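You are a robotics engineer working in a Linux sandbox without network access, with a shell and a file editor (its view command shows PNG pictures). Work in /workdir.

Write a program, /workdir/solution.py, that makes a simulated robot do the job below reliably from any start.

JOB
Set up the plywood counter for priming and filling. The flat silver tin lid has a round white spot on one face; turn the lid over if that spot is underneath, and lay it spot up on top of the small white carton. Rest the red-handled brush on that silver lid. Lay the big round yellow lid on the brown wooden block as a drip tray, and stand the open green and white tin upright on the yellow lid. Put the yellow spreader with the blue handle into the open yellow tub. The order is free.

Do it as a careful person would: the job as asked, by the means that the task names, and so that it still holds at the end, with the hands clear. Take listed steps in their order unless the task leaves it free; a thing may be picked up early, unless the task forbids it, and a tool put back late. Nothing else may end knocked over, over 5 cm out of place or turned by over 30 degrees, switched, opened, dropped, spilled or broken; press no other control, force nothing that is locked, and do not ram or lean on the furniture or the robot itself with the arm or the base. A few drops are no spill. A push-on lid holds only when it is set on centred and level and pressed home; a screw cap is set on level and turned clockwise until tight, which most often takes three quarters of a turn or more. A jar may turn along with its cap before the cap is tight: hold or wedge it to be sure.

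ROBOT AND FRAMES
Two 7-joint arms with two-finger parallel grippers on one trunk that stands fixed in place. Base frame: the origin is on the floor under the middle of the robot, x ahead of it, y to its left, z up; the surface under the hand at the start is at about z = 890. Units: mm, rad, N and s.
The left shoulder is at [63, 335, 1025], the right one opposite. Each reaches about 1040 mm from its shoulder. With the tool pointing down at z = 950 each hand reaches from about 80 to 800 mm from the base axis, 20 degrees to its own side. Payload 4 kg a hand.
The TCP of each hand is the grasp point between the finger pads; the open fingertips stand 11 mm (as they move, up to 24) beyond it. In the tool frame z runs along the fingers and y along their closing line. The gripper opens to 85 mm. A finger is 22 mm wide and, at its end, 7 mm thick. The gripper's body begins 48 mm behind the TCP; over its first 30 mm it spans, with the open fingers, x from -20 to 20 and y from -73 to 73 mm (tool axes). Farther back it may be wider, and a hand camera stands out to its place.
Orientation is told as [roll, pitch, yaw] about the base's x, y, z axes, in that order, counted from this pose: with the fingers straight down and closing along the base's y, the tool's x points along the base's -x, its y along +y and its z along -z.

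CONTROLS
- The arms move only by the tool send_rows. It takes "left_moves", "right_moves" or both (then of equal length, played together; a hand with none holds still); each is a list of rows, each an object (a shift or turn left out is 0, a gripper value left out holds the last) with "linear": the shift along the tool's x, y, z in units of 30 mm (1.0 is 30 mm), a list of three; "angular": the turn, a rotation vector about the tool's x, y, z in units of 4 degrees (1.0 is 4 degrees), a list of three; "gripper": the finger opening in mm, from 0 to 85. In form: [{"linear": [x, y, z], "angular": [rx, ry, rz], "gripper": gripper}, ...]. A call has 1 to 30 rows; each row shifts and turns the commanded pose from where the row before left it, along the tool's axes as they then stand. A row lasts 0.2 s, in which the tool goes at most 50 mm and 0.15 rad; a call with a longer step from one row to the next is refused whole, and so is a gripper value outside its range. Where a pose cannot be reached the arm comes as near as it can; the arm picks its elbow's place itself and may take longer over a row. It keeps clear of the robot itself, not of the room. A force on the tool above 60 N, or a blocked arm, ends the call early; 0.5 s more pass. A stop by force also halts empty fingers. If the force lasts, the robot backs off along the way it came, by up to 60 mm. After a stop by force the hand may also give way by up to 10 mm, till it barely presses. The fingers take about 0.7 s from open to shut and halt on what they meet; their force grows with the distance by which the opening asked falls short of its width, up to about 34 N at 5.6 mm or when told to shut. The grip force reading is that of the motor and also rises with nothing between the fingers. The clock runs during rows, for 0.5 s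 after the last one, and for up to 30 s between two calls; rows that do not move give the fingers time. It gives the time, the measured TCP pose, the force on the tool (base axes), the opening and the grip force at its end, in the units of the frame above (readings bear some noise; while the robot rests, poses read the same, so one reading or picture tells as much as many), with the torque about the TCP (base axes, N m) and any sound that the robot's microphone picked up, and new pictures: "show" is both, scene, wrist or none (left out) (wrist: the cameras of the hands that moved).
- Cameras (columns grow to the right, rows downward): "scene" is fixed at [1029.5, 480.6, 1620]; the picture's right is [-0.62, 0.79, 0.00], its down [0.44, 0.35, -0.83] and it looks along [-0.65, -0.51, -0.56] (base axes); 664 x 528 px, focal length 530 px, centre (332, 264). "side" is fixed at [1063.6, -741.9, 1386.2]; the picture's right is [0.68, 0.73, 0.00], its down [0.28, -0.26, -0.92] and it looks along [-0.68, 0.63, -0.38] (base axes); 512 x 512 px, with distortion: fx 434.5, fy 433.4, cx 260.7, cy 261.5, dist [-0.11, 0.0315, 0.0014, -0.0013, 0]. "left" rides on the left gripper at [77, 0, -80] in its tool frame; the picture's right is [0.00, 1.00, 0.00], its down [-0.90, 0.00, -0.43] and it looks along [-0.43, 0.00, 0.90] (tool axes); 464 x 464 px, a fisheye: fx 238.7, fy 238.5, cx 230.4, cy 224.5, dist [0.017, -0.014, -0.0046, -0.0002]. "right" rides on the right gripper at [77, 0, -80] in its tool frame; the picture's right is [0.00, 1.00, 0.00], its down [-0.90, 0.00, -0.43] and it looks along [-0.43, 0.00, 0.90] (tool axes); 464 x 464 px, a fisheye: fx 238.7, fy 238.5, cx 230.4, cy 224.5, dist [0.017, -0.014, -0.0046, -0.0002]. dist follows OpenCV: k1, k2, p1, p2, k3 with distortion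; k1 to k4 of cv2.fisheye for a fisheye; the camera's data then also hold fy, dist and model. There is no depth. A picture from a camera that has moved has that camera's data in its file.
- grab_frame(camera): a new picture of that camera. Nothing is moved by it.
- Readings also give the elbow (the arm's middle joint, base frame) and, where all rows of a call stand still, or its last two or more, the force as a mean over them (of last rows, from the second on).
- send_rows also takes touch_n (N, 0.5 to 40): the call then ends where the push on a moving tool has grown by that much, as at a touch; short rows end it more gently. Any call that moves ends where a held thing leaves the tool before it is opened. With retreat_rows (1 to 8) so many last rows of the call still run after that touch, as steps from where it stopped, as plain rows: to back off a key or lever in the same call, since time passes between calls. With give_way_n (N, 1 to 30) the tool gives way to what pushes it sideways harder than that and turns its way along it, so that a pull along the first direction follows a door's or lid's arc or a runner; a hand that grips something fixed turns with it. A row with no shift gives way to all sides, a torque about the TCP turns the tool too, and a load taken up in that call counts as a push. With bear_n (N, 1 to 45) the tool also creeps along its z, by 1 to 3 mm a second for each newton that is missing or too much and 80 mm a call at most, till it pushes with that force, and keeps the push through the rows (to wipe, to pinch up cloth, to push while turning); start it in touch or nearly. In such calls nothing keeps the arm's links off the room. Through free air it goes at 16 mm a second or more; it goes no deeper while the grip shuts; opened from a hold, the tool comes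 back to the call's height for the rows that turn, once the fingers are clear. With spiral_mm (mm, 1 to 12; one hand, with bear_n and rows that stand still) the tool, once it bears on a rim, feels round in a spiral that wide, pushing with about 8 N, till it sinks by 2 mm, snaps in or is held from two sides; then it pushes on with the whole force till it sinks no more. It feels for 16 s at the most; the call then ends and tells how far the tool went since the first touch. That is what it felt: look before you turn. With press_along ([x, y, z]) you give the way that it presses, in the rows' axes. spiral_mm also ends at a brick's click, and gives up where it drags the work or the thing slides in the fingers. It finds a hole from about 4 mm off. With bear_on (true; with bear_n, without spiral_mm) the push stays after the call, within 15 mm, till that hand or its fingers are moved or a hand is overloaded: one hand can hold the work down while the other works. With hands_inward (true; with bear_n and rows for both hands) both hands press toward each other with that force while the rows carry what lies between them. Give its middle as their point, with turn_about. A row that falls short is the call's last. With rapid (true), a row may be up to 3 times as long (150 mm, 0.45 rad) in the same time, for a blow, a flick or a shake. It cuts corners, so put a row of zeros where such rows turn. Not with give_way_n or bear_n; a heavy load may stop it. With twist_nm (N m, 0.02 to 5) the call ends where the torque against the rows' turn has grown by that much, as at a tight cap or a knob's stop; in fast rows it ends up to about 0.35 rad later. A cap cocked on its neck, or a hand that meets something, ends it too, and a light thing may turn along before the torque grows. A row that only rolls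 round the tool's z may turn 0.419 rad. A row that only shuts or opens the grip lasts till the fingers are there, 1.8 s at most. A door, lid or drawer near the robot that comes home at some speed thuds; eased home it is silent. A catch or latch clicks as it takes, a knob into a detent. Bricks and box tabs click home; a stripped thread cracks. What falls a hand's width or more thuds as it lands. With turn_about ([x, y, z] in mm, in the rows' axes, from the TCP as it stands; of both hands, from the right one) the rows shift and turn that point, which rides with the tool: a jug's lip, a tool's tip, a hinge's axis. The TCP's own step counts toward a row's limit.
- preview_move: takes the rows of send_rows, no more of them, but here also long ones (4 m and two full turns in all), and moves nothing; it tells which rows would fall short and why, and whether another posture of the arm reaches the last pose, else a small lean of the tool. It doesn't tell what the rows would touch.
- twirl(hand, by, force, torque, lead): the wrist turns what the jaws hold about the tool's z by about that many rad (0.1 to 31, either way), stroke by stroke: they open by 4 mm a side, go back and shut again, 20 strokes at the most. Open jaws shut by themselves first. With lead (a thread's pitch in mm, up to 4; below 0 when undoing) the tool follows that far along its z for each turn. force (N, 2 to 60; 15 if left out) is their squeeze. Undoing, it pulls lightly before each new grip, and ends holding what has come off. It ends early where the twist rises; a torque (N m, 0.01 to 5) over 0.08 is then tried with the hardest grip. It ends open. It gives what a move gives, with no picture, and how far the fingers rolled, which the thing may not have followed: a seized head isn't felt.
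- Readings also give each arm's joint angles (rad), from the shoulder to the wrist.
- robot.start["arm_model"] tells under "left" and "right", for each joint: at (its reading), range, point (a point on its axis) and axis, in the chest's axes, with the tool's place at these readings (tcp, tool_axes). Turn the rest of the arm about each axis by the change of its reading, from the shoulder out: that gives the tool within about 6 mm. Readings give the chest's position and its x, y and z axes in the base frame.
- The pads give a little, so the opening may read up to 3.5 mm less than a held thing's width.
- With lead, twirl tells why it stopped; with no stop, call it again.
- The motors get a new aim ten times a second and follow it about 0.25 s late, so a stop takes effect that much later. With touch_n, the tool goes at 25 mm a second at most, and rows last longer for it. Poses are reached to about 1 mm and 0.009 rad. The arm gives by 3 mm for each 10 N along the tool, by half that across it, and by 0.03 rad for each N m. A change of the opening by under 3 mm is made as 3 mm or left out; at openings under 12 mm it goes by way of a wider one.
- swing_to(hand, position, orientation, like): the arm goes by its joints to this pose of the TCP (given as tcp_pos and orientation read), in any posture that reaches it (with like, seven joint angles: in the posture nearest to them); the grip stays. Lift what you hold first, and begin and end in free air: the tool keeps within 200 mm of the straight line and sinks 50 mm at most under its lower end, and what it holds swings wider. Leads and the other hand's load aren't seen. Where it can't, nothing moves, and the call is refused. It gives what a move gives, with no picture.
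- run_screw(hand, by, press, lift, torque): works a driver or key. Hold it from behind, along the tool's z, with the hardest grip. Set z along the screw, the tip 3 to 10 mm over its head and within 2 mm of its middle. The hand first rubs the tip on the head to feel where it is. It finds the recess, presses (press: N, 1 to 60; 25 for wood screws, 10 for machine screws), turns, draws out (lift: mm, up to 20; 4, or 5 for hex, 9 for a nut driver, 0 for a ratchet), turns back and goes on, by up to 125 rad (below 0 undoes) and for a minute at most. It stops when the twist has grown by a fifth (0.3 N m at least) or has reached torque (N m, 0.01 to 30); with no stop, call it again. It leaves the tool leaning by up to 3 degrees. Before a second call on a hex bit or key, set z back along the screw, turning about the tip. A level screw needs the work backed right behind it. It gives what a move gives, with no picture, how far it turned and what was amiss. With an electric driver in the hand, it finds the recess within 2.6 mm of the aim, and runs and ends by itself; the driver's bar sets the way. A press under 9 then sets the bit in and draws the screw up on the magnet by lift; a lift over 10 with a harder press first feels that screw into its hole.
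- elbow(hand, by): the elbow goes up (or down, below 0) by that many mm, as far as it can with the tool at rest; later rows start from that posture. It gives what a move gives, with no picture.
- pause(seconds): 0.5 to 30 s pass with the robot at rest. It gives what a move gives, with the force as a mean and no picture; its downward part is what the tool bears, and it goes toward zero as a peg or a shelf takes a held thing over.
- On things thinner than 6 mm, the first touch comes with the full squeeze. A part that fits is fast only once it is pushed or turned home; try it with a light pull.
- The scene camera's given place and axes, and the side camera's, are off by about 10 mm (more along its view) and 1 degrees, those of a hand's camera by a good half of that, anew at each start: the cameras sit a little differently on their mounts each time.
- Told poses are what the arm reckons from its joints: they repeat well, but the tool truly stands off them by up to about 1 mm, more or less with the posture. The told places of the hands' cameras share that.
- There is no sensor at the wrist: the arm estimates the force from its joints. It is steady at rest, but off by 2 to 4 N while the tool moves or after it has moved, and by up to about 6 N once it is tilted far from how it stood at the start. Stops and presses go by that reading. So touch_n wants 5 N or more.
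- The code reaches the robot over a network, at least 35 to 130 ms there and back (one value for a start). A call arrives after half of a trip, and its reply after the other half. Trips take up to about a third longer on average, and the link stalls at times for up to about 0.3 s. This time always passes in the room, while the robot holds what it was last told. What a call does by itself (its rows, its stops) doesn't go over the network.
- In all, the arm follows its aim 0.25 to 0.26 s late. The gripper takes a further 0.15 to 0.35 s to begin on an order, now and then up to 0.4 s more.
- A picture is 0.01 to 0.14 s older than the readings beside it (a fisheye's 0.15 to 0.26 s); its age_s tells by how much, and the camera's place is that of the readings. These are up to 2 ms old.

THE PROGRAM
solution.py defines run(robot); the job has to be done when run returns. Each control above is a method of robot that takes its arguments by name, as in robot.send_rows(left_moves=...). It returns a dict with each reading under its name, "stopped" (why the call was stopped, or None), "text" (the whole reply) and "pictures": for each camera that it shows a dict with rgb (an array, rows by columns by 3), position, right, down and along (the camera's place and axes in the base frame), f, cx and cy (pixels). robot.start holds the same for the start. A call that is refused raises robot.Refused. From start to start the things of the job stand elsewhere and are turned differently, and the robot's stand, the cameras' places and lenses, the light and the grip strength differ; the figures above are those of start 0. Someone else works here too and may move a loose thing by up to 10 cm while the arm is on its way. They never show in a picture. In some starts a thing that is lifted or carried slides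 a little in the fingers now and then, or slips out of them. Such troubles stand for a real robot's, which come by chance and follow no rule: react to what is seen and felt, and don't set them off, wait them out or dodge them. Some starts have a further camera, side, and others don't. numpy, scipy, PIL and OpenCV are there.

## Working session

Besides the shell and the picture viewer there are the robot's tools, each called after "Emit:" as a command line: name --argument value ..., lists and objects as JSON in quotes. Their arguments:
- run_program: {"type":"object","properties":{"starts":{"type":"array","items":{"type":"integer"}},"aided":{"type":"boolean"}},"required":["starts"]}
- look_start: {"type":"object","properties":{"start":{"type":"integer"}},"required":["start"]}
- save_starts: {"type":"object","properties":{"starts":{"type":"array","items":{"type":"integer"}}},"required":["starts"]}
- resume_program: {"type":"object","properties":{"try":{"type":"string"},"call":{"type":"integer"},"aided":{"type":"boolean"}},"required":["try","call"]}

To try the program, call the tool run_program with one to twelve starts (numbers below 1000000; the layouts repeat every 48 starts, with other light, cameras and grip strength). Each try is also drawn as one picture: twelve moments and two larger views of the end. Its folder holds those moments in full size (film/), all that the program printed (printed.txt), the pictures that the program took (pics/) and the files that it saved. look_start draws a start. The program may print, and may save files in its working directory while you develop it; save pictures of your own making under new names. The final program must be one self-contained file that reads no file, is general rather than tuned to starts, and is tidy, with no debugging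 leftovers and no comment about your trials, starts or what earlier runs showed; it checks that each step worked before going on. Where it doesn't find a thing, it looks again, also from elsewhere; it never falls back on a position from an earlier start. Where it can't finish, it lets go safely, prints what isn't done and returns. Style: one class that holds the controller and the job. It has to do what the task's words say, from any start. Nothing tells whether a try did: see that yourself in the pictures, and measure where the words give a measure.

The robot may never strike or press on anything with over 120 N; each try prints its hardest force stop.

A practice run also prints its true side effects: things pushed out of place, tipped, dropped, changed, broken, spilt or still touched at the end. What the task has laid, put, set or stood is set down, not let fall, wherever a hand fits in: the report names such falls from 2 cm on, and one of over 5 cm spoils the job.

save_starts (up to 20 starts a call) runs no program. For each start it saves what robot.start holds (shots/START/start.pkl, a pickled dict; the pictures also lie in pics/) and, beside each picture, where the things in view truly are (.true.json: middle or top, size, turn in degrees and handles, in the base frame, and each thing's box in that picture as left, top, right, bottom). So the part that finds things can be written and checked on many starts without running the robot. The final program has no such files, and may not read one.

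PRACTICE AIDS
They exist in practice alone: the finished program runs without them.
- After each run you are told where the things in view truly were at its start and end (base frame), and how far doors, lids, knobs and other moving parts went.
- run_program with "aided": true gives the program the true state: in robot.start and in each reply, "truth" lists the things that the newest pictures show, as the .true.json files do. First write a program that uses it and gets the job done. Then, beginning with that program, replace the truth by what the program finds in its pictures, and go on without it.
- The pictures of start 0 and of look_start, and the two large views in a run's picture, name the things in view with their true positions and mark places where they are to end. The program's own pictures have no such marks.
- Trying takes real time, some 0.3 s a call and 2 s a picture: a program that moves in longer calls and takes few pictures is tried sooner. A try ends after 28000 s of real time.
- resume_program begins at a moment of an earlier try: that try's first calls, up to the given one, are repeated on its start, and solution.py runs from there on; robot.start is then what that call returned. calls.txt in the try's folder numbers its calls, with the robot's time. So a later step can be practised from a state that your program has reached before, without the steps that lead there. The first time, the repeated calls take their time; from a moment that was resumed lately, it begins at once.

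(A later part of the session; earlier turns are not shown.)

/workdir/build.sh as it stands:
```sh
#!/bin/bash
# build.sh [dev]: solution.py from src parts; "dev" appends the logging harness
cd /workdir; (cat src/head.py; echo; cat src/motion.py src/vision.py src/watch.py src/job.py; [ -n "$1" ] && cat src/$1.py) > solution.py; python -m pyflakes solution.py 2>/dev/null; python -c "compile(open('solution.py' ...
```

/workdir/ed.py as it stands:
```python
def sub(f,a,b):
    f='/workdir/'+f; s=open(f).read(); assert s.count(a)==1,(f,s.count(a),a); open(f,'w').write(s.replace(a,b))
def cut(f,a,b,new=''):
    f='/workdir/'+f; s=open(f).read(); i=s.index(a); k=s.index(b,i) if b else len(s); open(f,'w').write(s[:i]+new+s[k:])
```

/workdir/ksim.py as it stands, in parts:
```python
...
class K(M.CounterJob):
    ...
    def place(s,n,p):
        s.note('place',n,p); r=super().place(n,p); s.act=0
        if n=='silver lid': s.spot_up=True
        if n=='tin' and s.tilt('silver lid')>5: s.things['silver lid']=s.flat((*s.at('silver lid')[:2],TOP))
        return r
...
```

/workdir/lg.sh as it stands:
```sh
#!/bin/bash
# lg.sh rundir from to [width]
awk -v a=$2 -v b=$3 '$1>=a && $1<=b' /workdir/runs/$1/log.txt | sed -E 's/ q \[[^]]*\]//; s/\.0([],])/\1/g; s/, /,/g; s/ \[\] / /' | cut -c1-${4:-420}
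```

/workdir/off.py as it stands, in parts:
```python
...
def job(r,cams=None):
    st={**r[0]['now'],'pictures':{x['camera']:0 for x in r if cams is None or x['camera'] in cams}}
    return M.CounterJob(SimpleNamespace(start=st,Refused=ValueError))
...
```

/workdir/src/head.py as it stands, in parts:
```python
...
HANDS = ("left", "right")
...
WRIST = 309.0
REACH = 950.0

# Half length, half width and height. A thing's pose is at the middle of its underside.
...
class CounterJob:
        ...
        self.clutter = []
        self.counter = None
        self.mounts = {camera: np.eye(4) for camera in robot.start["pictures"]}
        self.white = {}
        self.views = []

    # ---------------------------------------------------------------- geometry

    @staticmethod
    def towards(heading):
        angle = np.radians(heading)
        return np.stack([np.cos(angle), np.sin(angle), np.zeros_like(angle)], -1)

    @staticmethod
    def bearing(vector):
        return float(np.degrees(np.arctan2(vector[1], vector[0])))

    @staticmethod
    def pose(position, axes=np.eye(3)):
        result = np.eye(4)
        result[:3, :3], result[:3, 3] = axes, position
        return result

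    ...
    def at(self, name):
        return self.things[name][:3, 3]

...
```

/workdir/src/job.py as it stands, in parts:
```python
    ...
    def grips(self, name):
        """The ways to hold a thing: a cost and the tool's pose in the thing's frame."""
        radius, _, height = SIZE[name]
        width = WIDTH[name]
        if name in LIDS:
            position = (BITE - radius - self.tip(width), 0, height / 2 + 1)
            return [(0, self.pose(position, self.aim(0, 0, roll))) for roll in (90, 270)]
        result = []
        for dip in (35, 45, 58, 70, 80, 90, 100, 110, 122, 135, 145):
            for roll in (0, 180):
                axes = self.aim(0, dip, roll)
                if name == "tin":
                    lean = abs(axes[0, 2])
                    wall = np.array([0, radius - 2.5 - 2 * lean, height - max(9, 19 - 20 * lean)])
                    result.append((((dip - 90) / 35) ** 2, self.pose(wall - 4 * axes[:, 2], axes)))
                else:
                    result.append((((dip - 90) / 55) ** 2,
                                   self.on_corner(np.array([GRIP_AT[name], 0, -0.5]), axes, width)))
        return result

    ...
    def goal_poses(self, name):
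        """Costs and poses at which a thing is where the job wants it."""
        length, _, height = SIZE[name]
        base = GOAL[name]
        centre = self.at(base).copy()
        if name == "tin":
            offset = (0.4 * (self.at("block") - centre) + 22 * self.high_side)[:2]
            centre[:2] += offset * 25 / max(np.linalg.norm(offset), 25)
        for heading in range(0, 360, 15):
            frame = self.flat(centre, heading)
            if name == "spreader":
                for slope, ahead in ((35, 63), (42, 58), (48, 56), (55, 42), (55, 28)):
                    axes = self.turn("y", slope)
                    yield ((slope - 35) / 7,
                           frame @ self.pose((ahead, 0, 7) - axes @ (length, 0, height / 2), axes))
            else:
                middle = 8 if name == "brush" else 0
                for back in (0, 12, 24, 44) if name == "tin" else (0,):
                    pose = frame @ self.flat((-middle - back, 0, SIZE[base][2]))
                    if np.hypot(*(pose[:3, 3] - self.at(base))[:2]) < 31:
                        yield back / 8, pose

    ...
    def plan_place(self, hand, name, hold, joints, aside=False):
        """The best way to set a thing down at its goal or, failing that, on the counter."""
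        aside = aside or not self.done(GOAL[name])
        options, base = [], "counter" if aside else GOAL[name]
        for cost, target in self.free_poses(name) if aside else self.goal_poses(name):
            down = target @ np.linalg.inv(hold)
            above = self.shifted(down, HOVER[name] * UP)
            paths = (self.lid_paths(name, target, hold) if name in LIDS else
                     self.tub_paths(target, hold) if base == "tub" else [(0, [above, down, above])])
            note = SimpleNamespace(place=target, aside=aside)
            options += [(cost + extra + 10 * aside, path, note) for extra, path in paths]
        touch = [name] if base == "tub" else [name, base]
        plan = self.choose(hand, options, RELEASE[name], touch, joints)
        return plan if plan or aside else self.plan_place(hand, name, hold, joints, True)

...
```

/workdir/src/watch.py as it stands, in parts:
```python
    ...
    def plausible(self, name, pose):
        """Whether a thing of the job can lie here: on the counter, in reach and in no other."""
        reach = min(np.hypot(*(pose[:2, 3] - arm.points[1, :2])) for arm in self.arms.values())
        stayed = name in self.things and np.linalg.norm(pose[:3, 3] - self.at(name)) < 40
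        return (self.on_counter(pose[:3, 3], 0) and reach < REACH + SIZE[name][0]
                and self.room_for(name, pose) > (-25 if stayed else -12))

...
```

```bash
cd /workdir; for a in "044_start399 136 153" "044_start408 107 124" "044_start418 122 140"; do set -- $a; echo $1; awk -v a=$2 -v b=$3 '$1>=a && $1<=b' runs/$1/log.txt | cut -c1-215; done; ./lg.sh 044_start408 263 300 250 | grep -v swing;  python chk.py 044 385:474,213 386:428,290 387:497,230 391:472,338 392:639,177 393:462,212 395:512,367 396:452,231 397:667,-15 399:717,73 408:501,315 418:772,122
```

```text
044_start399
136 250 l swing [] [919.9, 360.6, 1003.8] F [-0.9, 1.7, -0.8] w 9.6 q [0.13, 0.92, 0.58, 1.08, 1.75, -0.6, 1.18] dq 0.02  
137 251 l swing [] [929.3, 352.3, 1010.3] F [-0.5, 0.7, -1.1] w 9.6 q [0.17, 0.93, 0.62, 1.05, 1.79, -0.58, 1.07] dq 0.02  
138 254 l swing [] [960.8, 298.3, 1047.4] F [-0.8, 2.8, -0.6] w 9.6 q [0.33, 1.02, 0.88, 0.83, 2.0, -0.63, 0.52] dq 0.02  
139 256 l swing [] [981.9, 189.4, 1054.8] F [-0.9, 1.7, -2.3] w 9.6 q [0.42, 1.14, 1.08, 0.53, 2.14, -0.74, 0.07] dq 0.03  
140 258 l swing [] [983.8, 167.7, 1058.9] F [-0.6, 1.3, -1.5] w 9.6 q [0.42, 1.17, 1.11, 0.44, 2.16, -0.79, -0.03] dq 0.03  
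145 look blo(986,119,889)0.64/52 e-1 yel(984,119,916)0.63/69 e-1 tin(982,119,997)0.47/99 e-1 car(717,80,890)0.52/48 e-1 sil(633,184,890)0.59/32 e-1 spr(934,-85,889)0.64/39 e-1 bru(494,-331,889)0.70/38 e-1 tub(734,-3
145 ACT P tin left 3.50572285352461 35.00000000000001
146 262 l send_ [] [986.0, 167.2, 1043.6] F [-0.7, 0.9, -1.8] w 9.6 q [0.42, 1.19, 1.12, 0.43, 2.17, -0.79, -0.04]   
147 266 l send_ ['touch_n'] [986.2, 166.8, 1002.4] F [-1.7, 0.2, 2.2] w 9.6 q [0.46, 1.21, 1.08, 0.56, 2.12, -0.67, 0.05]   
148 267 l send_ ['touch_n'] [986.0, 166.9, 1002.4] F [-0.7, 2.0, 6.8] w 9.6 q [0.46, 1.21, 1.08, 0.57, 2.12, -0.67, 0.05]   
149 268 l send_ ['touch_n'] [985.8, 167.0, 1002.5] F [-1.1, 1.6, 9.8] w 9.6 q [0.46, 1.21, 1.07, 0.57, 2.12, -0.66, 0.06]   
150 271 l send_ [] [985.9, 167.0, 1000.2] F [0.6, 1.9, 6.0] w 22.1 q [0.47, 1.22, 1.08, 0.57, 2.12, -0.66, 0.05]   
151 273 l send_ [] [985.6, 169.0, 1042.4] F [0.0, 1.9, 3.7] w 22.1 q [0.43, 1.19, 1.12, 0.46, 2.15, -0.77, -0.02]   
152 275 l send_ [] [985.8, 168.6, 1041.5] F [-1.4, 0.9, 2.9] w 85.1 q [0.43, 1.19, 1.12, 0.46, 2.15, -0.77, -0.02]   
044_start408
107 173 l swing [] [890.5, 122.4, 1043.6] F [-1.0, 0.7, -5.4] w 9.5 q [-0.17, 0.97, -0.78, 0.96, 0.46, 0.47, 0.2] dq 0.04  
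108 175 l swing [] [925.7, 137.8, 1040.4] F [-1.2, -1.3, -5.9] w 9.5 q [-0.04, 0.97, -0.59, 0.87, 0.63, 0.46, -0.19] dq 0.02  
109 176 l swing [] [946.0, 142.7, 1060.1] F [-0.5, 0.1, -5.9] w 9.5 q [0.09, 0.98, -0.42, 0.72, 0.65, 0.57, -0.38] dq 0.02  
110 178 l swing [] [971.7, 154.3, 1046.6] F [1.1, -0.9, -6.3] w 9.5 q [0.17, 1.08, -0.36, 0.53, 0.74, 0.68, -0.53] dq 0.02  
111 180 l swing [] [975.0, 150.8, 1055.9] F [2.1, 0.9, -5.1] w 9.5 q [0.19, 1.11, -0.36, 0.43, 0.73, 0.74, -0.52] dq 0.02  
116 look tub(852,-383,890)0.67/73 e-1 blo(975,105,889)0.64/52 e-1 yel(982,102,916)0.65/64 e-1 tin(973,102,990)0.59/89 e-1 car(494,319,890)0.58/70 e-1 sil(580,216,890)0.59/46 e-1 spr(720,-131,889)0.66/55 e-1 bru(503,
116 ACT P tin left 3.345368644554004 35.00000000000001
117 183 l send_ [] [980.7, 152.0, 1009.4] F [1.8, -0.2, -5.6] w 7.9 q [0.2, 1.17, -0.35, 0.4, 0.72, 0.75, -0.5]  stopped in row 2 (left hand): the arm was blocked; the commanded pose is now the measured one 
118 186 l send_ ['touch_n'] [981.0, 151.6, 1009.3] F [1.3, -0.3, -2.0] w 7.9 q [0.19, 1.13, -0.3, 0.53, 0.75, 0.63, -0.6]  stopped in row 5 (left hand): the force on the tool changed by as much as was asked; the com
119 187 l send_ ['touch_n'] [980.7, 151.6, 1009.4] F [1.0, -0.8, 2.7] w 7.9 q [0.19, 1.13, -0.3, 0.53, 0.75, 0.63, -0.61]   
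120 188 l send_ ['touch_n'] [980.6, 151.8, 1009.3] F [0.4, -1.1, 6.8] w 7.9 q [0.19, 1.13, -0.3, 0.52, 0.75, 0.63, -0.6]   
121 190 l send_ [] [980.4, 152.1, 1009.7] F [0.6, -0.5, -1.0] w 22.3 q [0.19, 1.13, -0.3, 0.54, 0.75, 0.62, -0.61]   
122 193 l send_ [] [982.3, 150.4, 1047.8] F [0.5, 1.0, -1.1] w 22.3 q [0.22, 1.15, -0.33, 0.36, 0.72, 0.76, -0.49]   
123 194 l send_ [] [982.3, 150.4, 1047.8] F [0.7, 1.1, -1.1] w 85.1 q [0.22, 1.15, -0.33, 0.36, 0.72, 0.76, -0.49]   
044_start418
122 211 l swing [] [813.5, -67.7, 1083.8] F [-1.0, -2.8, -5.4] w 6.0 q [0.75, 0.88, 0.86, 1.01, 1.75, -0.78, 1.0] dq 0.02  
123 212 l swing [] [822.5, -66.6, 1081.9] F [1.0, -1.0, -6.6] w 6.0 q [0.74, 0.91, 0.89, 0.97, 1.71, -0.82, 1.01] dq 0.03  
124 214 l swing [] [872.2, -67.2, 1127.9] F [-2.5, -2.4, -6.6] w 6.0 q [0.66, 1.04, 1.15, 0.58, 1.72, -0.94, 0.58] dq 0.02  
125 216 l swing [] [911.5, -25.6, 1123.1] F [-0.2, -3.6, -5.1] w 6.0 q [0.55, 1.1, 1.2, 0.41, 1.76, -0.95, 0.39] dq 0.05  
126 217 l swing [] [973.7, 129.1, 1031.9] F [1.1, -4.1, -5.6] w 4.8 q [0.45, 1.22, 1.31, 0.54, 1.61, -0.87, 0.45] dq 0.02  
127 218 l send_ [] [973.4, 132.2, 1035.5] F [-1.0, -1.9, -7.9] w 4.8 q [0.44, 1.21, 1.3, 0.55, 1.61, -0.87, 0.47]  stopped in row 1 (left hand): the arm was blocked; the commanded pose is now the measured one 
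132 look tub(850,-420,890)0.57/97 e-1 blo(981,92,889)0.67/53 e-1 yel(982,98,916)0.54/84 e-1 tin(975,81,971)0.39/109 e-1 car(764,120,890)0.66/39 e-1 sil(785,-11,890)0.46/36 e-1 spr(749,-155,890)0.59/59 e-1 bru(510,-3
132 ACT P tin left 3.0508414079656374 35.00000000000001
133 221 l send_ [] [959.9, 134.5, 1043.4] F [-1.6, -2.1, -7.3] w 4.8 q [0.49, 1.17, 1.28, 0.67, 1.6, -0.86, 0.56]   
134 224 l send_ ['touch_n'] [960.1, 134.9, 1023.7] F [-1.2, -1.9, -3.1] w 4.8 q [0.51, 1.18, 1.25, 0.73, 1.56, -0.81, 0.62]  stopped in row 12 (left hand): the force on the tool changed by as much as was asked; the 
135 226 l send_ ['touch_n'] [959.2, 135.1, 1023.5] F [0.3, -2.0, -2.7] w 4.5 q [0.52, 1.18, 1.24, 0.76, 1.55, -0.8, 0.65]  stopped in row 4 (left hand): the force on the tool changed by as much as was asked; the com
136 228 l send_ ['touch_n'] [960.1, 135.2, 1022.2] F [-0.4, -1.8, -1.0] w 4.8 q [0.51, 1.18, 1.24, 0.74, 1.56, -0.81, 0.65]  stopped in row 6 (left hand): the force on the tool changed by as much as was asked; the c
137 230 l send_ [] [959.8, 135.0, 1021.3] F [-0.5, -2.0, -1.8] w 22.0 q [0.51, 1.18, 1.24, 0.74, 1.56, -0.81, 0.64]   
138 232 l send_ [] [959.9, 133.9, 1058.9] F [-1.7, -2.1, -3.0] w 22.0 q [0.48, 1.15, 1.27, 0.65, 1.62, -0.87, 0.54]   
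263 look tub(851,-384,890)0.65/113 e-1 blo(975,105,890)0.65/69 e-1 yel(984,102,916)0.68/72 e-1 tin(988,109,937)0.54/81 e-1 car(495,320,890)0.58/104 e-1 sil(491,316,1049)0.51/50 e-1 spr(861,-382,937)0.00/0 e-1 bru(503,-317,890)0.62/69 e-1 spot False h
263 ACT P silver lid left 2.9217402605798806 13.493398821551693
264 394 l send_ [471.4,369.7,1067.3] F [-0.3,1.4,0.3] w 8.8   
265 397 l send_ ['touch_n'] [471.9,369.4,1031.1] F [-0.6,0.5,-0.3] w 8.8   
266 398 l send_ [471.9,369.5,1032.3] F [-0.5,0.5,2.6] w 34.4   
267 405 l send_ [459.8,390.2,1082.2] F [-1.6,0.2,-0.7] w 34.7   
268 406 l send_ [459.5,390.3,1105.7] F [-0.7,-0.3,-0.9] w 34.7   
273 look tub(852,-384,890)0.66/113 e-1 blo(975,105,890)0.68/71 e-1 yel(985,102,916)0.71/75 e-1 tin(988,109,937)0.56/99 e-1 car(495,319,890)0.53/80 e-1 sil(499,314,1000)0.53/81 e-1 spr(861,-382,937)0.00/0 e-1 bru(503,-317,890)0.62/70 e-1 spot False hi
274 410 l send_ [459.4,390.2,1105.5] F [-0.8,-0.3,-0.9] w 85.1   
```

View /workdir/v/a.png

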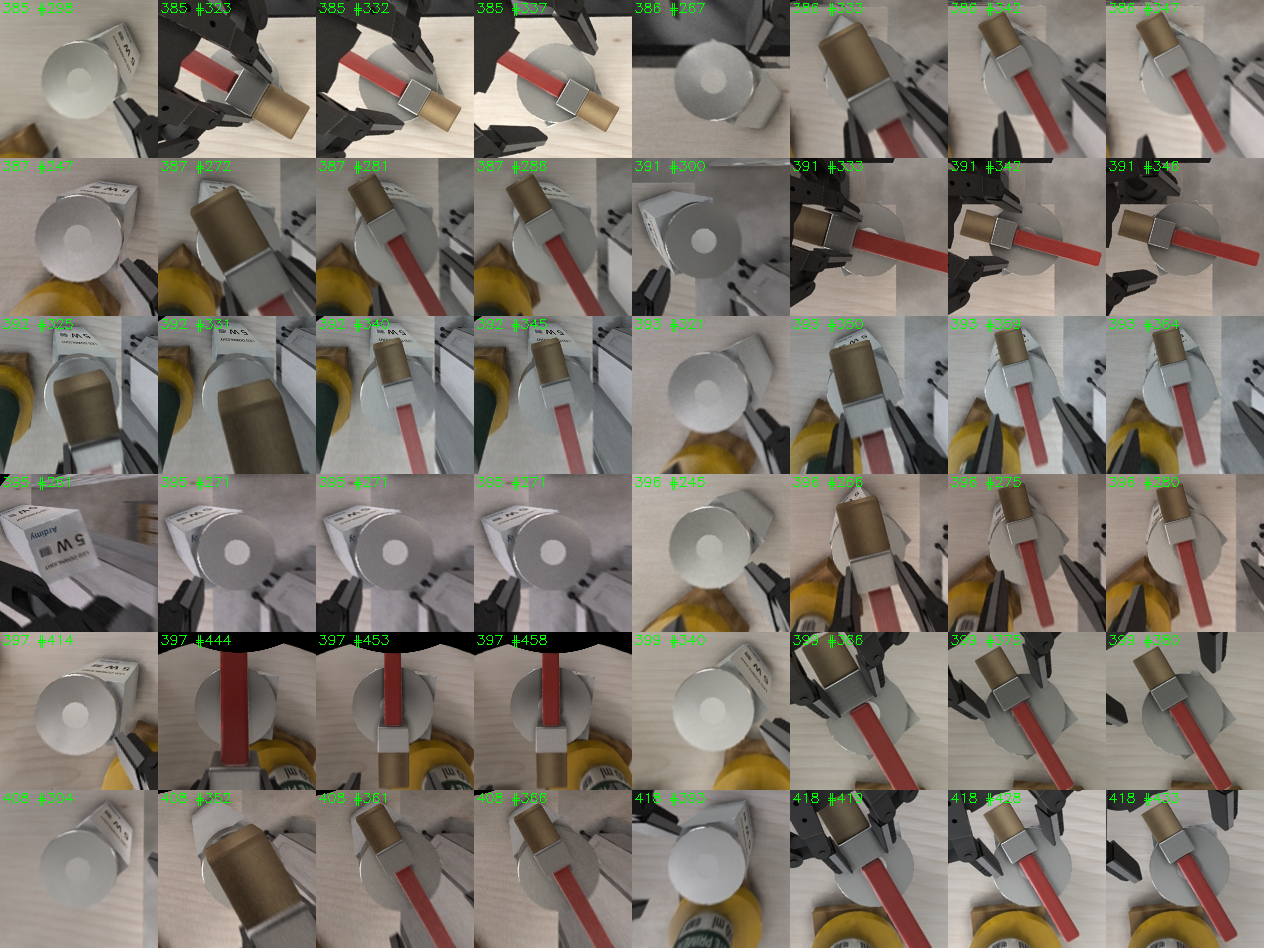

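```bash
cd /workdir && export OMP_NUM_THREADS=1 OPENBLAS_NUM_THREADS=1; cp -r src src_bak6; cat > /tmp/p.py <<'EOF'
from ed import *
sub('src/head.py','''REACH = 950.0
''','''# How far out from its shoulder an arm reaches, and how far out it bears the tin with ease.
REACH = 950.0
EASY_REACH = 920.0
''')
sub('src/job.py','yield back / 8, pose','yield (back / 14) ** 2, pose')
sub('src/job.py','''            note = SimpleNamespace(place=target, aside=aside)
''','''            if name == "tin":
                cost += max(0, self.stretch(hand, target) - EASY_REACH) / 5
            note = SimpleNamespace(place=target, aside=aside)
''')
sub('src/motion.py','''    @staticmethod
    def other(hand):''','''    def stretch(self, hand, pose):
        """The level distance from the shoulder to a pose."""
        return np.hypot(*(pose[:2, 3] - self.arms[hand].points[1, :2]))

    @staticmethod
    def other(hand):''')
sub('src/watch.py','''reach = min(np.hypot(*(pose[:2, 3] - arm.points[1, :2])) for arm in self.arms.values())''','''reach = min(self.stretch(hand, pose) for hand in HANDS)''')
sub('ksim.py','''        if n=='silver lid': s.spot_up=True''','''        if n=='tin': s.log.append('[off %s out %d]'%((s.at('tin')-s.at('yellow lid'))[:2].round(),s.stretch(p.hand,s.things['tin'])))
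        if n=='silver lid': s.spot_up=True''')
EOF
PYTHONPATH=. python /tmp/p.py; (python ksim.py 15 82 13 > v/h0.txt 2>&1 & python ksim.py 72 27 0 > v/h1.txt 2>&1; wait); cat v/h0.txt v/h1.txt | cut -c1-170; python rp.py 4 90 044_start392:269:silver 044_start392:283:silver
```

```text
15 | sye-r0.4/90 Gye-l3.7/19 {m35 z170} Pye-l4.5/21 Gti-l6.9/35 Pti-l5.3/35 [off [-23.   6.] out 923] ssp-r3.0/40 Gsp-r0.7/79 Psp-r3.7/44 ssi-l1.4/90 Gsi-l1.6/19 Psi-l2.3
34 | sye-r0.4/90 Gye-r6.7/19 {m35 z211} Pye-r7.7/14 Gti-l7.6/34 Pti-l5.6/35 [off [-23.   6.] out 925] Gsp-r11.3/58 Psp-r12.4/58ASIDE Gsp-r1.1/79 Psp-r3.9/44 ssi-r1.7/62 s
13 | sye-l0.5/90 sye-l0.4/90 Gye-l0.6/0 {m35 z163} Pye-l3.4/14 Gti-l3.4/45 Pti-l1.3/45 [off [0. 0.] out 865] Gsp-r12.2/79 Psp-r12.3/79ASIDE Gsp-r0.9/90 Psp-r3.1/55 ssi-r3
24 | sye-r0.4/90 Gye-l2.7/19 {m35 z161} Pye-l3.5/14 Gti-l5.9/35 Pti-l4.3/35 [off [-24.   0.] out 917] Gsp-r10.1/70 Psp-r12.4/70ASIDE Gsp-r0.1/79 Psp-r3.6/44 ssi-l1.7/74 G
27 | nsi-l2.6/49 sye-l0.4/90 sye-l0.4/90 Gye-l2.3/0 {m35 z169} Pye-l4.6/14 Gti-l3.3/45 Pti-l1.6/45 [off [0. 0.] out 876] Gsp-r4.4/79 Psp-r3.6/64 ssi-r4.1/62 ssi-r1.9/62 s
 0 | sye-l0.5/90 Gye-r4.6/0 {m35 z216} Pye-r4.0/14 Gti-l0.5/89 Pti-l2.1/90 [off [0. 0.] out 641] Gsp-r2.1/79 Psp-r4.4/44 ssi-r2.2/90 ssi-r2.3/62 Gsi-l1.2/19 Psi-l3.0/20 G
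```

View /workdir/v/a.png

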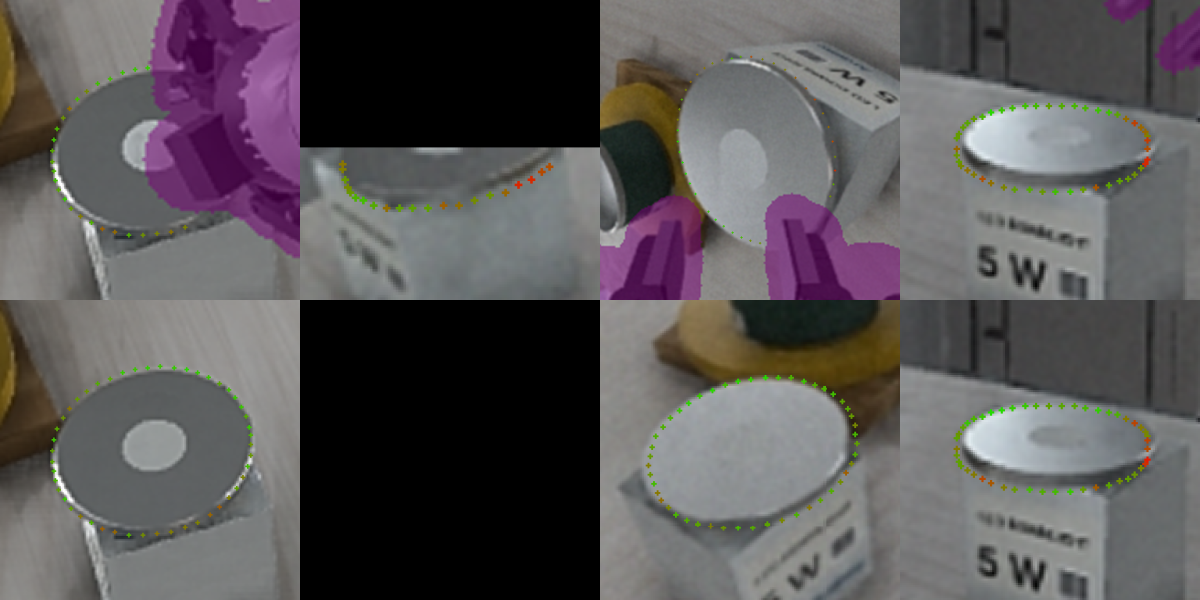

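```bash
cd /workdir && ./build.sh dev
```

```text
1651 solution.py
```

Emit:
run_program --starts '[447,456,466,495,504,514,398,413,414,415,416,417]'

```text
start 447: the program ran to its end; ended at 582 s after 376 calls; force stops 0; side effects: none; picture: runs/045_start447/film.png
truly, at the start (base frame, mm): primer tin lid middle [634.0, 189.0, 894.0], turned -142.0 degrees; downlight box middle [717.0, 84.0, 945.0], turned -142.0 degrees; filler tub lid middle [510.0, -50.0, 906.0], turned -90.0 degrees; oak worktop offcut middle [984.0, 121.0, 903.0], turned -5.0 degrees; primer tin middle [841.0, 344.0, 925.0], turned 52.0 degrees; plastic spreader middle [930.0, -84.0, 898.0], turned -100.0 degrees; yellow filler tub middle [731.0, -366.0, 979.0], turned 97.0 degrees; paint brush middle [494.0, -330.0, 896.0], turned -117.0 degrees
truly, at the end (base frame, mm): primer tin lid middle [779.0, 157.0, 1004.0], turned -171.0 degrees; downlight box middle [774.0, 143.0, 945.0], turned -142.0 degrees; filler tub lid middle [986.0, 117.0, 933.0], turned -104.0 degrees; oak worktop offcut middle [984.0, 121.0, 903.0], turned -5.0 degrees; primer tin middle [975.0, 116.0, 973.0], turned 47.0 degrees; yellow filler tub middle [731.0, -366.0, 979.0], turned 97.0 degrees; paint brush middle [786.0, 161.0, 1015.0], turned -135.0 degrees
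truly, parts that move: peninsula top drawer slides from 0 (shut) to 410 (open) mm: 0 at the start, 0 to 0 on the way, 0 at the end; peninsula middle drawer slides from 0 (shut) to 410 (open) mm: 0 at the start, 0 to 0 on the way, 0 at the end
| sye-r90@35 Gye-l20@61 Pye-l21@77 Gti-l35@96!FAIL | ssp-r40@142 [165 look carton moved 84 ] Gsp-r80@170 Psp-r45@185 ssi-l90@205 Gsi-r20@228 Psi-r13@251 Gbr-r45@275 Pbr-r45@293 Gti-l35@313 Pti-l35@329 | cpu 103

start 456: the program ran to its end; ended at 500 s after 337 calls; force stops 0; side effects: none; picture: runs/045_start456/film.png
truly, at the start (base frame, mm): primer tin lid middle [583.0, 219.0, 894.0], turned 40.0 degrees; downlight box middle [497.0, 321.0, 945.0], turned 40.0 degrees; filler tub lid middle [510.0, -50.0, 906.0], turned -90.0 degrees; oak worktop offcut middle [974.0, 106.0, 903.0], turned -147.0 degrees; primer tin middle [752.0, 203.0, 925.0], turned 62.0 degrees; plastic spreader middle [720.0, -130.0, 898.0], turned -132.0 degrees; yellow filler tub middle [852.0, -381.0, 979.0], turned 156.0 degrees; paint brush middle [504.0, -317.0, 896.0], turned 103.0 degrees
truly, at the end (base frame, mm): primer tin lid middle [505.0, 331.0, 1004.0], turned 19.0 degrees; downlight box middle [497.0, 321.0, 945.0], turned 40.0 degrees; filler tub lid middle [956.0, 103.0, 934.0], turned -103.0 degrees; oak worktop offcut middle [974.0, 106.0, 903.0], turned -147.0 degrees; primer tin middle [949.0, 107.0, 973.0], turned 24.0 degrees; yellow filler tub middle [852.0, -381.0, 979.0], turned 156.0 degrees; paint brush middle [505.0, 335.0, 1015.0], turned -136.0 degrees
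truly, parts that move: peninsula top drawer slides from 0 (shut) to 410 (open) mm: 0 at the start, 0 to 0 on the way, 0 at the end; peninsula middle drawer slides from 0 (shut) to 410 (open) mm: 0 at the start, 0 to 0 on the way, 0 at the end
| sye-r90@35 Gye-l20@60 Pye-l14@75 Gti-l35@96 Pti-l35@110!FAIL | Gsp-r58@154 Psp-r58@164ASIDE Gsp-r80@185 Psp-r45@198 ssi-l90@218 Gsi-r32@244 Psi-r13@264 Gbr-r58@284 Pbr-r58@298 | cpu 88

start 466: the program ran to its end; ended at 532 s after 349 calls; force stops 0; side effects: none; picture: runs/045_start466/film.png
truly, at the start (base frame, mm): primer tin lid middle [785.0, -10.0, 894.0], turned 10.0 degrees; downlight box middle [762.0, 122.0, 945.0], turned 10.0 degrees; filler tub lid middle [510.0, -100.0, 906.0], turned -90.0 degrees; oak worktop offcut middle [979.0, 94.0, 903.0], turned -174.0 degrees; primer tin middle [792.0, 294.0, 925.0], turned -63.0 degrees; plastic spreader middle [748.0, -153.0, 898.0], turned -133.0 degrees; yellow filler tub middle [849.0, -417.0, 979.0], turned -116.0 degrees; paint brush middle [510.0, -316.0, 896.0], turned -103.0 degrees
truly, at the end (base frame, mm): primer tin lid middle [764.0, 109.0, 1004.0], turned -71.0 degrees; downlight box middle [763.0, 120.0, 945.0], turned 10.0 degrees; filler tub lid middle [972.0, 93.0, 929.0], turned -45.0 degrees; oak worktop offcut middle [979.0, 94.0, 903.0], turned -174.0 degrees; primer tin middle [958.0, 99.0, 970.0], turned -92.0 degrees; yellow filler tub middle [849.0, -417.0, 979.0], turned -116.0 degrees; paint brush middle [773.0, 114.0, 1015.0], turned -149.0 degrees
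truly, parts that move: peninsula top drawer slides from 0 (shut) to 410 (open) mm: 0 at the start, 0 to 0 on the way, 0 at the end; peninsula middle drawer slides from 0 (shut) to 410 (open) mm: 0 at the start, 0 to 0 on the way, 0 at the end
| sye-r90@35 Gye-r20@60 Pye-r14@78 Gti-l35@101 Pti-l35@118 Gsp-r45@138 Psp-r45@152ASIDE Gsp-r80@174 Psp-r45@187 ssi-r62@203 [215 look silver lid moved 26 ] ssi-r90@222 Gsi-l20@247 Psi-l13@267 Gbr-r45@288 Pbr-r45@305 | cpu 89

start 495: the program ran to its end; ended at 517 s after 341 calls; force stops 0; side effects: none; picture: runs/045_start495/film.png
truly, at the start (base frame, mm): primer tin lid middle [634.0, 189.0, 894.0], turned -142.0 degrees; downlight box middle [717.0, 84.0, 945.0], turned -142.0 degrees; filler tub lid middle [510.0, -50.0, 906.0], turned -90.0 degrees; oak worktop offcut middle [984.0, 121.0, 903.0], turned -5.0 degrees; primer tin middle [841.0, 344.0, 925.0], turned 52.0 degrees; plastic spreader middle [930.0, -84.0, 898.0], turned -100.0 degrees; yellow filler tub middle [731.0, -366.0, 979.0], turned 97.0 degrees; paint brush middle [494.0, -330.0, 896.0], turned -117.0 degrees
truly, at the end (base frame, mm): primer tin lid middle [721.0, 75.0, 1004.0], turned 4.0 degrees; downlight box middle [717.0, 84.0, 945.0], turned -142.0 degrees; filler tub lid middle [987.0, 124.0, 934.0], turned -104.0 degrees; oak worktop offcut middle [984.0, 121.0, 903.0], turned -5.0 degrees; primer tin middle [963.0, 133.0, 973.0], turned 64.0 degrees; yellow filler tub middle [731.0, -366.0, 979.0], turned 97.0 degrees; paint brush middle [730.0, 79.0, 1015.0], turned -150.0 degrees
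truly, parts that move: peninsula top drawer slides from 0 (shut) to 410 (open) mm: 0 at the start, 0 to 0 on the way, 0 at the end; peninsula middle drawer slides from 0 (shut) to 410 (open) mm: 0 at the start, 0 to 0 on the way, 0 at the end
| sye-r90@35 Gye-l20@60 Pye-l21@78 Gti-l35@99 Pti-l35@114!FAIL | ssp-r40@161 Gsp-r80@183 Psp-r45@199 ssi-l90@220 Gsi-l20@245 Psi-l13@263 Gbr-r58@284 Pbr-r58@302 | cpu 101

start 504: the program ran to its end; ended at 506 s after 328 calls; force stops 0; side effects: none; picture: runs/045_start504/film.png
truly, at the start (base frame, mm): primer tin lid middle [583.0, 219.0, 894.0], turned 40.0 degrees; downlight box middle [497.0, 321.0, 945.0], turned 40.0 degrees; filler tub lid middle [510.0, -50.0, 906.0], turned -90.0 degrees; oak worktop offcut middle [974.0, 106.0, 903.0], turned -147.0 degrees; primer tin middle [752.0, 203.0, 925.0], turned 62.0 degrees; plastic spreader middle [720.0, -130.0, 898.0], turned -132.0 degrees; yellow filler tub middle [852.0, -381.0, 979.0], turned 156.0 degrees; paint brush middle [504.0, -317.0, 896.0], turned 103.0 degrees
truly, at the end (base frame, mm): primer tin lid middle [504.0, 310.0, 1004.0], turned -172.0 degrees; downlight box middle [499.0, 319.0, 945.0], turned 40.0 degrees; filler tub lid middle [978.0, 103.0, 933.0], turned -100.0 degrees; oak worktop offcut middle [974.0, 106.0, 903.0], turned -147.0 degrees; primer tin middle [951.0, 103.0, 973.0], turned 12.0 degrees; yellow filler tub middle [852.0, -381.0, 979.0], turned 156.0 degrees; paint brush middle [508.0, 315.0, 1015.0], turned -150.0 degrees
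truly, parts that move: peninsula top drawer slides from 0 (shut) to 410 (open) mm: 0 at the start, 0 to 0 on the way, 0 at the end; peninsula middle drawer slides from 0 (shut) to 410 (open) mm: 0 at the start, 0 to 0 on the way, 0 at the end
| sye-r90@35 Gye-l20@62 Pye-l14@76 Gti-l35@97 Pti-l35@114!FAIL | Gsp-r58@158 Psp-r58@168ASIDE Gsp-r80@186 Psp-r45@199 ssi-l75@219 Gsi-l20@242 Psi-l13@258 Gbr-r58@277 Pbr-r58@290 | cpu 115

start 514: the program ran to its end; ended at 672 s after 442 calls; force stops 0; side effects: none; picture: runs/045_start514/film.png
truly, at the start (base frame, mm): primer tin lid middle [785.0, -10.0, 894.0], turned 10.0 degrees; downlight box middle [762.0, 122.0, 945.0], turned 10.0 degrees; filler tub lid middle [510.0, -100.0, 906.0], turned -90.0 degrees; oak worktop offcut middle [979.0, 94.0, 903.0], turned -174.0 degrees; primer tin middle [792.0, 294.0, 925.0], turned -63.0 degrees; plastic spreader middle [748.0, -153.0, 898.0], turned -133.0 degrees; yellow filler tub middle [849.0, -417.0, 979.0], turned -116.0 degrees; paint brush middle [510.0, -316.0, 896.0], turned -103.0 degrees
truly, at the end (base frame, mm): primer tin lid middle [764.0, 115.0, 1004.0], turned -70.0 degrees; downlight box middle [762.0, 122.0, 945.0], turned 10.0 degrees; filler tub lid middle [977.0, 94.0, 929.0], turned -46.0 degrees; oak worktop offcut middle [979.0, 94.0, 903.0], turned -174.0 degrees; primer tin middle [960.0, 94.0, 970.0], turned -11.0 degrees; yellow filler tub middle [849.0, -417.0, 979.0], turned -116.0 degrees; paint brush middle [772.0, 121.0, 1015.0], turned -150.0 degrees
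truly, parts that move: peninsula top drawer slides from 0 (shut) to 410 (open) mm: 0 at the start, 0 to 0 on the way, 0 at the end; peninsula middle drawer slides from 0 (shut) to 410 (open) mm: 0 at the start, 0 to 0 on the way, 0 at the end
| sye-r90@35 Gye-r20@60 REFUSED swing_to it found no way there; nothing moved
REFUSED swing_to it found no way there; nothing moved
REFUSED swing_to it found no way there; nothing moved
NOROUTE@72 Pye-r14@80ASIDE | Gsp-r58@124 Psp-r58@134ASIDE Gsp-r80@152 Psp-r45@167 ssi-r62@184 ssi-r90@200 Gsi-l20@224 Psi-l13@242 [263 look brush moved 56 ] Gbr-r45@269 Pbr-r45@285 sye-r90@306 Gye-r20@332 Pye-r14@363 Gti-l35@385 Pti-l35@403 | cpu 130

start 398: the program ran to its end; ended at 431 s after 288 calls; force stops 0; side effects: none; picture: runs/045_start398/film.png
truly, at the start (base frame, mm): primer tin lid middle [536.0, 314.0, 894.0], turned 131.0 degrees; downlight box middle [435.0, 226.0, 945.0], turned 131.0 degrees; filler tub lid middle [410.0, -100.0, 906.0], turned -90.0 degrees; oak worktop offcut middle [816.0, 17.0, 903.0], turned 47.0 degrees; primer tin middle [726.0, 237.0, 925.0], turned -42.0 degrees; plastic spreader middle [615.0, -95.0, 898.0], turned -91.0 degrees; yellow filler tub middle [678.0, -333.0, 979.0], turned 150.0 degrees; paint brush middle [364.0, -323.0, 896.0], turned 72.0 degrees
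truly, at the end (base frame, mm): primer tin lid middle [437.0, 220.0, 1004.0], turned 66.0 degrees; downlight box middle [435.0, 226.0, 945.0], turned 131.0 degrees; filler tub lid middle [820.0, 14.0, 934.0], turned -64.0 degrees; oak worktop offcut middle [816.0, 17.0, 903.0], turned 47.0 degrees; primer tin middle [819.0, 14.0, 973.0], turned -71.0 degrees; yellow filler tub middle [678.0, -333.0, 979.0], turned 150.0 degrees; paint brush middle [439.0, 222.0, 1015.0], turned -165.0 degrees
truly, parts that move: peninsula top drawer slides from 0 (shut) to 410 (open) mm: 0 at the start, 0 to 0 on the way, 0 at the end; peninsula middle drawer slides from 0 (shut) to 410 (open) mm: 0 at the start, 0 to 0 on the way, 0 at the end
| sye-r90@35 Gye-r20@57 Pye-r21@76 Gti-l58@96 Pti-l58@111 [131 look spreader moved 65 ] Gsp-r90@137 Psp-r55@154 ssi-l90@174 Gsi-l20@196 Psi-l13@215 Gbr-r70@234 Pbr-r70@250 | cpu 70

start 413: the program ran to its end; ended at 509 s after 350 calls; force stops 0; side effects: none; picture: runs/045_start413/film.png
truly, at the start (base frame, mm): primer tin lid middle [590.0, 121.0, 894.0], turned 65.0 degrees; downlight box middle [469.0, 178.0, 945.0], turned 65.0 degrees; filler tub lid middle [510.0, -50.0, 906.0], turned -90.0 degrees; oak worktop offcut middle [821.0, 141.0, 903.0], turned -79.0 degrees; primer tin middle [593.0, 363.0, 925.0], turned 94.0 degrees; plastic spreader middle [718.0, -75.0, 898.0], turned 127.0 degrees; yellow filler tub middle [766.0, -341.0, 979.0], turned 60.0 degrees; paint brush middle [510.0, -217.0, 896.0], turned 14.0 degrees
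truly, at the end (base frame, mm): primer tin lid middle [468.0, 173.0, 1004.0], turned -171.0 degrees; downlight box middle [470.0, 179.0, 945.0], turned 65.0 degrees; filler tub lid middle [829.0, 145.0, 933.0], turned -85.0 degrees; oak worktop offcut middle [820.0, 141.0, 903.0], turned -79.0 degrees; primer tin middle [821.0, 144.0, 973.0], turned 91.0 degrees; yellow filler tub middle [766.0, -341.0, 979.0], turned 60.0 degrees; paint brush middle [476.0, 176.0, 1015.0], turned -165.0 degrees
truly, parts that move: peninsula top drawer slides from 0 (shut) to 410 (open) mm: 0 at the start, 0 to 0 on the way, 0 at the end; peninsula middle drawer slides from 0 (shut) to 410 (open) mm: 0 at the start, 0 to 0 on the way, 0 at the end
| sye-r90@35 Gye-l20@63 Pye-l14@80 Gti-l58@99 Pti-l58@111 Gsp-l58@135 Psp-l58@145ASIDE Gsp-r90@167 Psp-r55@183 ssi-l90@203 Gsi-l20@227 Psi-l13@247 | Gbr-r80@294 Pbr-r80@311 | cpu 84

start 414: the program ran to its end; ended at 421 s after 282 calls; force stops 0; side effects: none; picture: runs/045_start414/film.png
truly, at the start (base frame, mm): primer tin lid middle [388.0, 226.0, 894.0], turned -90.0 degrees; downlight box middle [522.0, 227.0, 945.0], turned -90.0 degrees; filler tub lid middle [410.0, -50.0, 906.0], turned -90.0 degrees; oak worktop offcut middle [743.0, -26.0, 903.0], turned 2.0 degrees; primer tin middle [688.0, 169.0, 925.0], turned -32.0 degrees; plastic spreader middle [612.0, -170.0, 898.0], turned 0.0 degrees; yellow filler tub middle [645.0, -387.0, 979.0], turned 161.0 degrees; paint brush middle [384.0, -356.0, 896.0], turned 49.0 degrees
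truly, at the end (base frame, mm): primer tin lid middle [523.0, 220.0, 1004.0], turned -76.0 degrees; downlight box middle [522.0, 229.0, 945.0], turned -90.0 degrees; filler tub lid middle [751.0, -28.0, 933.0], turned -115.0 degrees; oak worktop offcut middle [743.0, -26.0, 903.0], turned 2.0 degrees; primer tin middle [745.0, -26.0, 973.0], turned -18.0 degrees; yellow filler tub middle [645.0, -387.0, 979.0], turned 161.0 degrees; paint brush middle [528.0, 223.0, 1015.0], turned -150.0 degrees
truly, parts that move: peninsula top drawer slides from 0 (shut) to 410 (open) mm: 0 at the start, 0 to 0 on the way, 0 at the end
| sye-r90@35 Gye-l32@65 Pye-l14@81 Gti-l58@102 Pti-l58@117 Gsp-r80@140 Psp-r65@156 ssi-l90@175 Gsi-l20@192 Psi-l13@209 Gbr-r70@229 Pbr-r70@243 | cpu 63

start 415: the program ran to its end; ended at 696 s after 452 calls; force stops 0; side effects: none; picture: runs/045_start415/film.png
truly, at the start (base frame, mm): primer tin lid middle [535.0, 58.0, 894.0], turned 9.0 degrees; downlight box middle [514.0, 190.0, 945.0], turned 9.0 degrees; filler tub lid middle [460.0, -100.0, 906.0], turned -90.0 degrees; oak worktop offcut middle [905.0, 86.0, 903.0], turned 96.0 degrees; primer tin middle [700.0, 138.0, 925.0], turned 74.0 degrees; plastic spreader middle [830.0, -131.0, 898.0], turned -115.0 degrees; yellow filler tub middle [749.0, -369.0, 979.0], turned 4.0 degrees; paint brush middle [461.0, -317.0, 896.0], turned -52.0 degrees
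truly, at the end (base frame, mm): primer tin lid middle [517.0, 175.0, 1004.0], turned -79.0 degrees; downlight box middle [514.0, 190.0, 945.0], turned 9.0 degrees; filler tub lid middle [912.0, 90.0, 933.0], turned -95.0 degrees; oak worktop offcut middle [905.0, 86.0, 903.0], turned 96.0 degrees; primer tin middle [909.0, 90.0, 973.0], turned -7.0 degrees; yellow filler tub middle [749.0, -369.0, 979.0], turned 4.0 degrees; paint brush middle [512.0, 173.0, 1015.0], turned 15.0 degrees
truly, parts that move: peninsula top drawer slides from 0 (shut) to 410 (open) mm: 0 at the start, 0 to 0 on the way, 0 at the end; peninsula middle drawer slides from 0 (shut) to 410 (open) mm: 0 at the start, 0 to 0 on the way, 0 at the end
| sye-r90@35 Gye-l20@59 Pye-l14@76 Gti-l45@98 Pti-l45@125!FAIL | STOP 181 stopped in row 5 (right hand): the held thing left the tool; the commanded pose is now the measured 
The spreader was missed or has slipped while it was lifted.
Gsp-r45@177!FAIL | ssi-l90@220 Gsi-l32@244 Psi-l13@264 Gbr-r70@283 STOP 290 stopped (right hand): the held thing left the tool; the commanded pose is now the measured one
LOST@291 The brush has slipped while it was carried.
| Gsp-r45@330 Psp-r45@341ASIDE [352 look brush moved 78 ] Gsp-r80@363 Psp-r45@380 Gbr-l80@400 Pbr-l80@413 | cpu 134

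start 416: the program ran to its end; ended at 513 s after 318 calls; force stops 0; side effects: none; picture: runs/045_start416/film.png
truly, at the start (base frame, mm): primer tin lid middle [487.0, 180.0, 894.0], turned -49.0 degrees; downlight box middle [587.0, 267.0, 945.0], turned -49.0 degrees; filler tub lid middle [460.0, -100.0, 906.0], turned -90.0 degrees; oak worktop offcut middle [776.0, -5.0, 903.0], turned 44.0 degrees; primer tin middle [778.0, 246.0, 925.0], turned 98.0 degrees; plastic spreader middle [692.0, -219.0, 898.0], turned 150.0 degrees; yellow filler tub middle [708.0, -429.0, 979.0], turned -59.0 degrees; paint brush middle [425.0, -389.0, 896.0], turned 133.0 degrees
truly, at the end (base frame, mm): primer tin lid middle [586.0, 259.0, 1004.0], turned -100.0 degrees; downlight box middle [589.0, 265.0, 945.0], turned -49.0 degrees; filler tub lid middle [782.0, -5.0, 933.0], turned -104.0 degrees; oak worktop offcut middle [776.0, -5.0, 903.0], turned 44.0 degrees; primer tin middle [779.0, -5.0, 973.0], turned 107.0 degrees; yellow filler tub middle [708.0, -429.0, 979.0], turned -59.0 degrees; paint brush middle [592.0, 264.0, 1015.0], turned -134.0 degrees
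truly, parts that move: peninsula top drawer slides from 0 (shut) to 410 (open) mm: 0 at the start, 0 to 0 on the way, 0 at the end; peninsula middle drawer slides from 0 (shut) to 410 (open) mm: 0 at the start, 0 to 0 on the way, 0 at the end
| | sye-r90@67 Gye-l32@95 [107 look gone ['silver lid']] Pye-l21@107 [116 look gone ['silver lid']] Gti-l58@126 Pti-l58@138 Gsp-r80@165 Psp-r45@182 ssi-l90@202 Gsi-l20@225 Psi-l13@242 Gbr-l58@266 Pbr-l58@280 | cpu 86

start 417: the program ran to its end; ended at 452 s after 316 calls; force stops 0; side effects: none; picture: runs/045_start417/film.png
truly, at the start (base frame, mm): primer tin lid middle [501.0, 303.0, 894.0], turned 169.0 degrees; downlight box middle [475.0, 172.0, 945.0], turned 169.0 degrees; filler tub lid middle [510.0, -100.0, 906.0], turned -90.0 degrees; oak worktop offcut middle [788.0, 62.0, 903.0], turned 83.0 degrees; primer tin middle [769.0, 292.0, 925.0], turned 128.0 degrees; plastic spreader middle [776.0, -178.0, 898.0], turned -167.0 degrees; yellow filler tub middle [702.0, -406.0, 979.0], turned 34.0 degrees; paint brush middle [465.0, -356.0, 896.0], turned 141.0 degrees
truly, at the end (base frame, mm): primer tin lid middle [474.0, 167.0, 1004.0], turned 11.0 degrees; downlight box middle [475.0, 173.0, 945.0], turned 169.0 degrees; filler tub lid middle [793.0, 66.0, 934.0], turned -75.0 degrees; oak worktop offcut middle [788.0, 62.0, 903.0], turned 83.0 degrees; primer tin middle [780.0, 64.0, 973.0], turned 126.0 degrees; yellow filler tub middle [702.0, -406.0, 979.0], turned 34.0 degrees; paint brush middle [472.0, 160.0, 1015.0], turned 91.0 degrees
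truly, parts that move: peninsula top drawer slides from 0 (shut) to 410 (open) mm: 0 at the start, 0 to 0 on the way, 0 at the end; peninsula middle drawer slides from 0 (shut) to 410 (open) mm: 0 at the start, 0 to 0 on the way, 0 at the end
| sye-r90@35 Gye-l20@63 Pye-l14@77 Gti-l70@97 Pti-l70@111 Gsp-r58@131 Psp-r58@141ASIDE Gsp-r80@163 Psp-r45@178 ssi-l90@197 Gsi-l20@218 Psi-l13@239 Gbr-r70@258 Pbr-r70@278 | cpu 64
```

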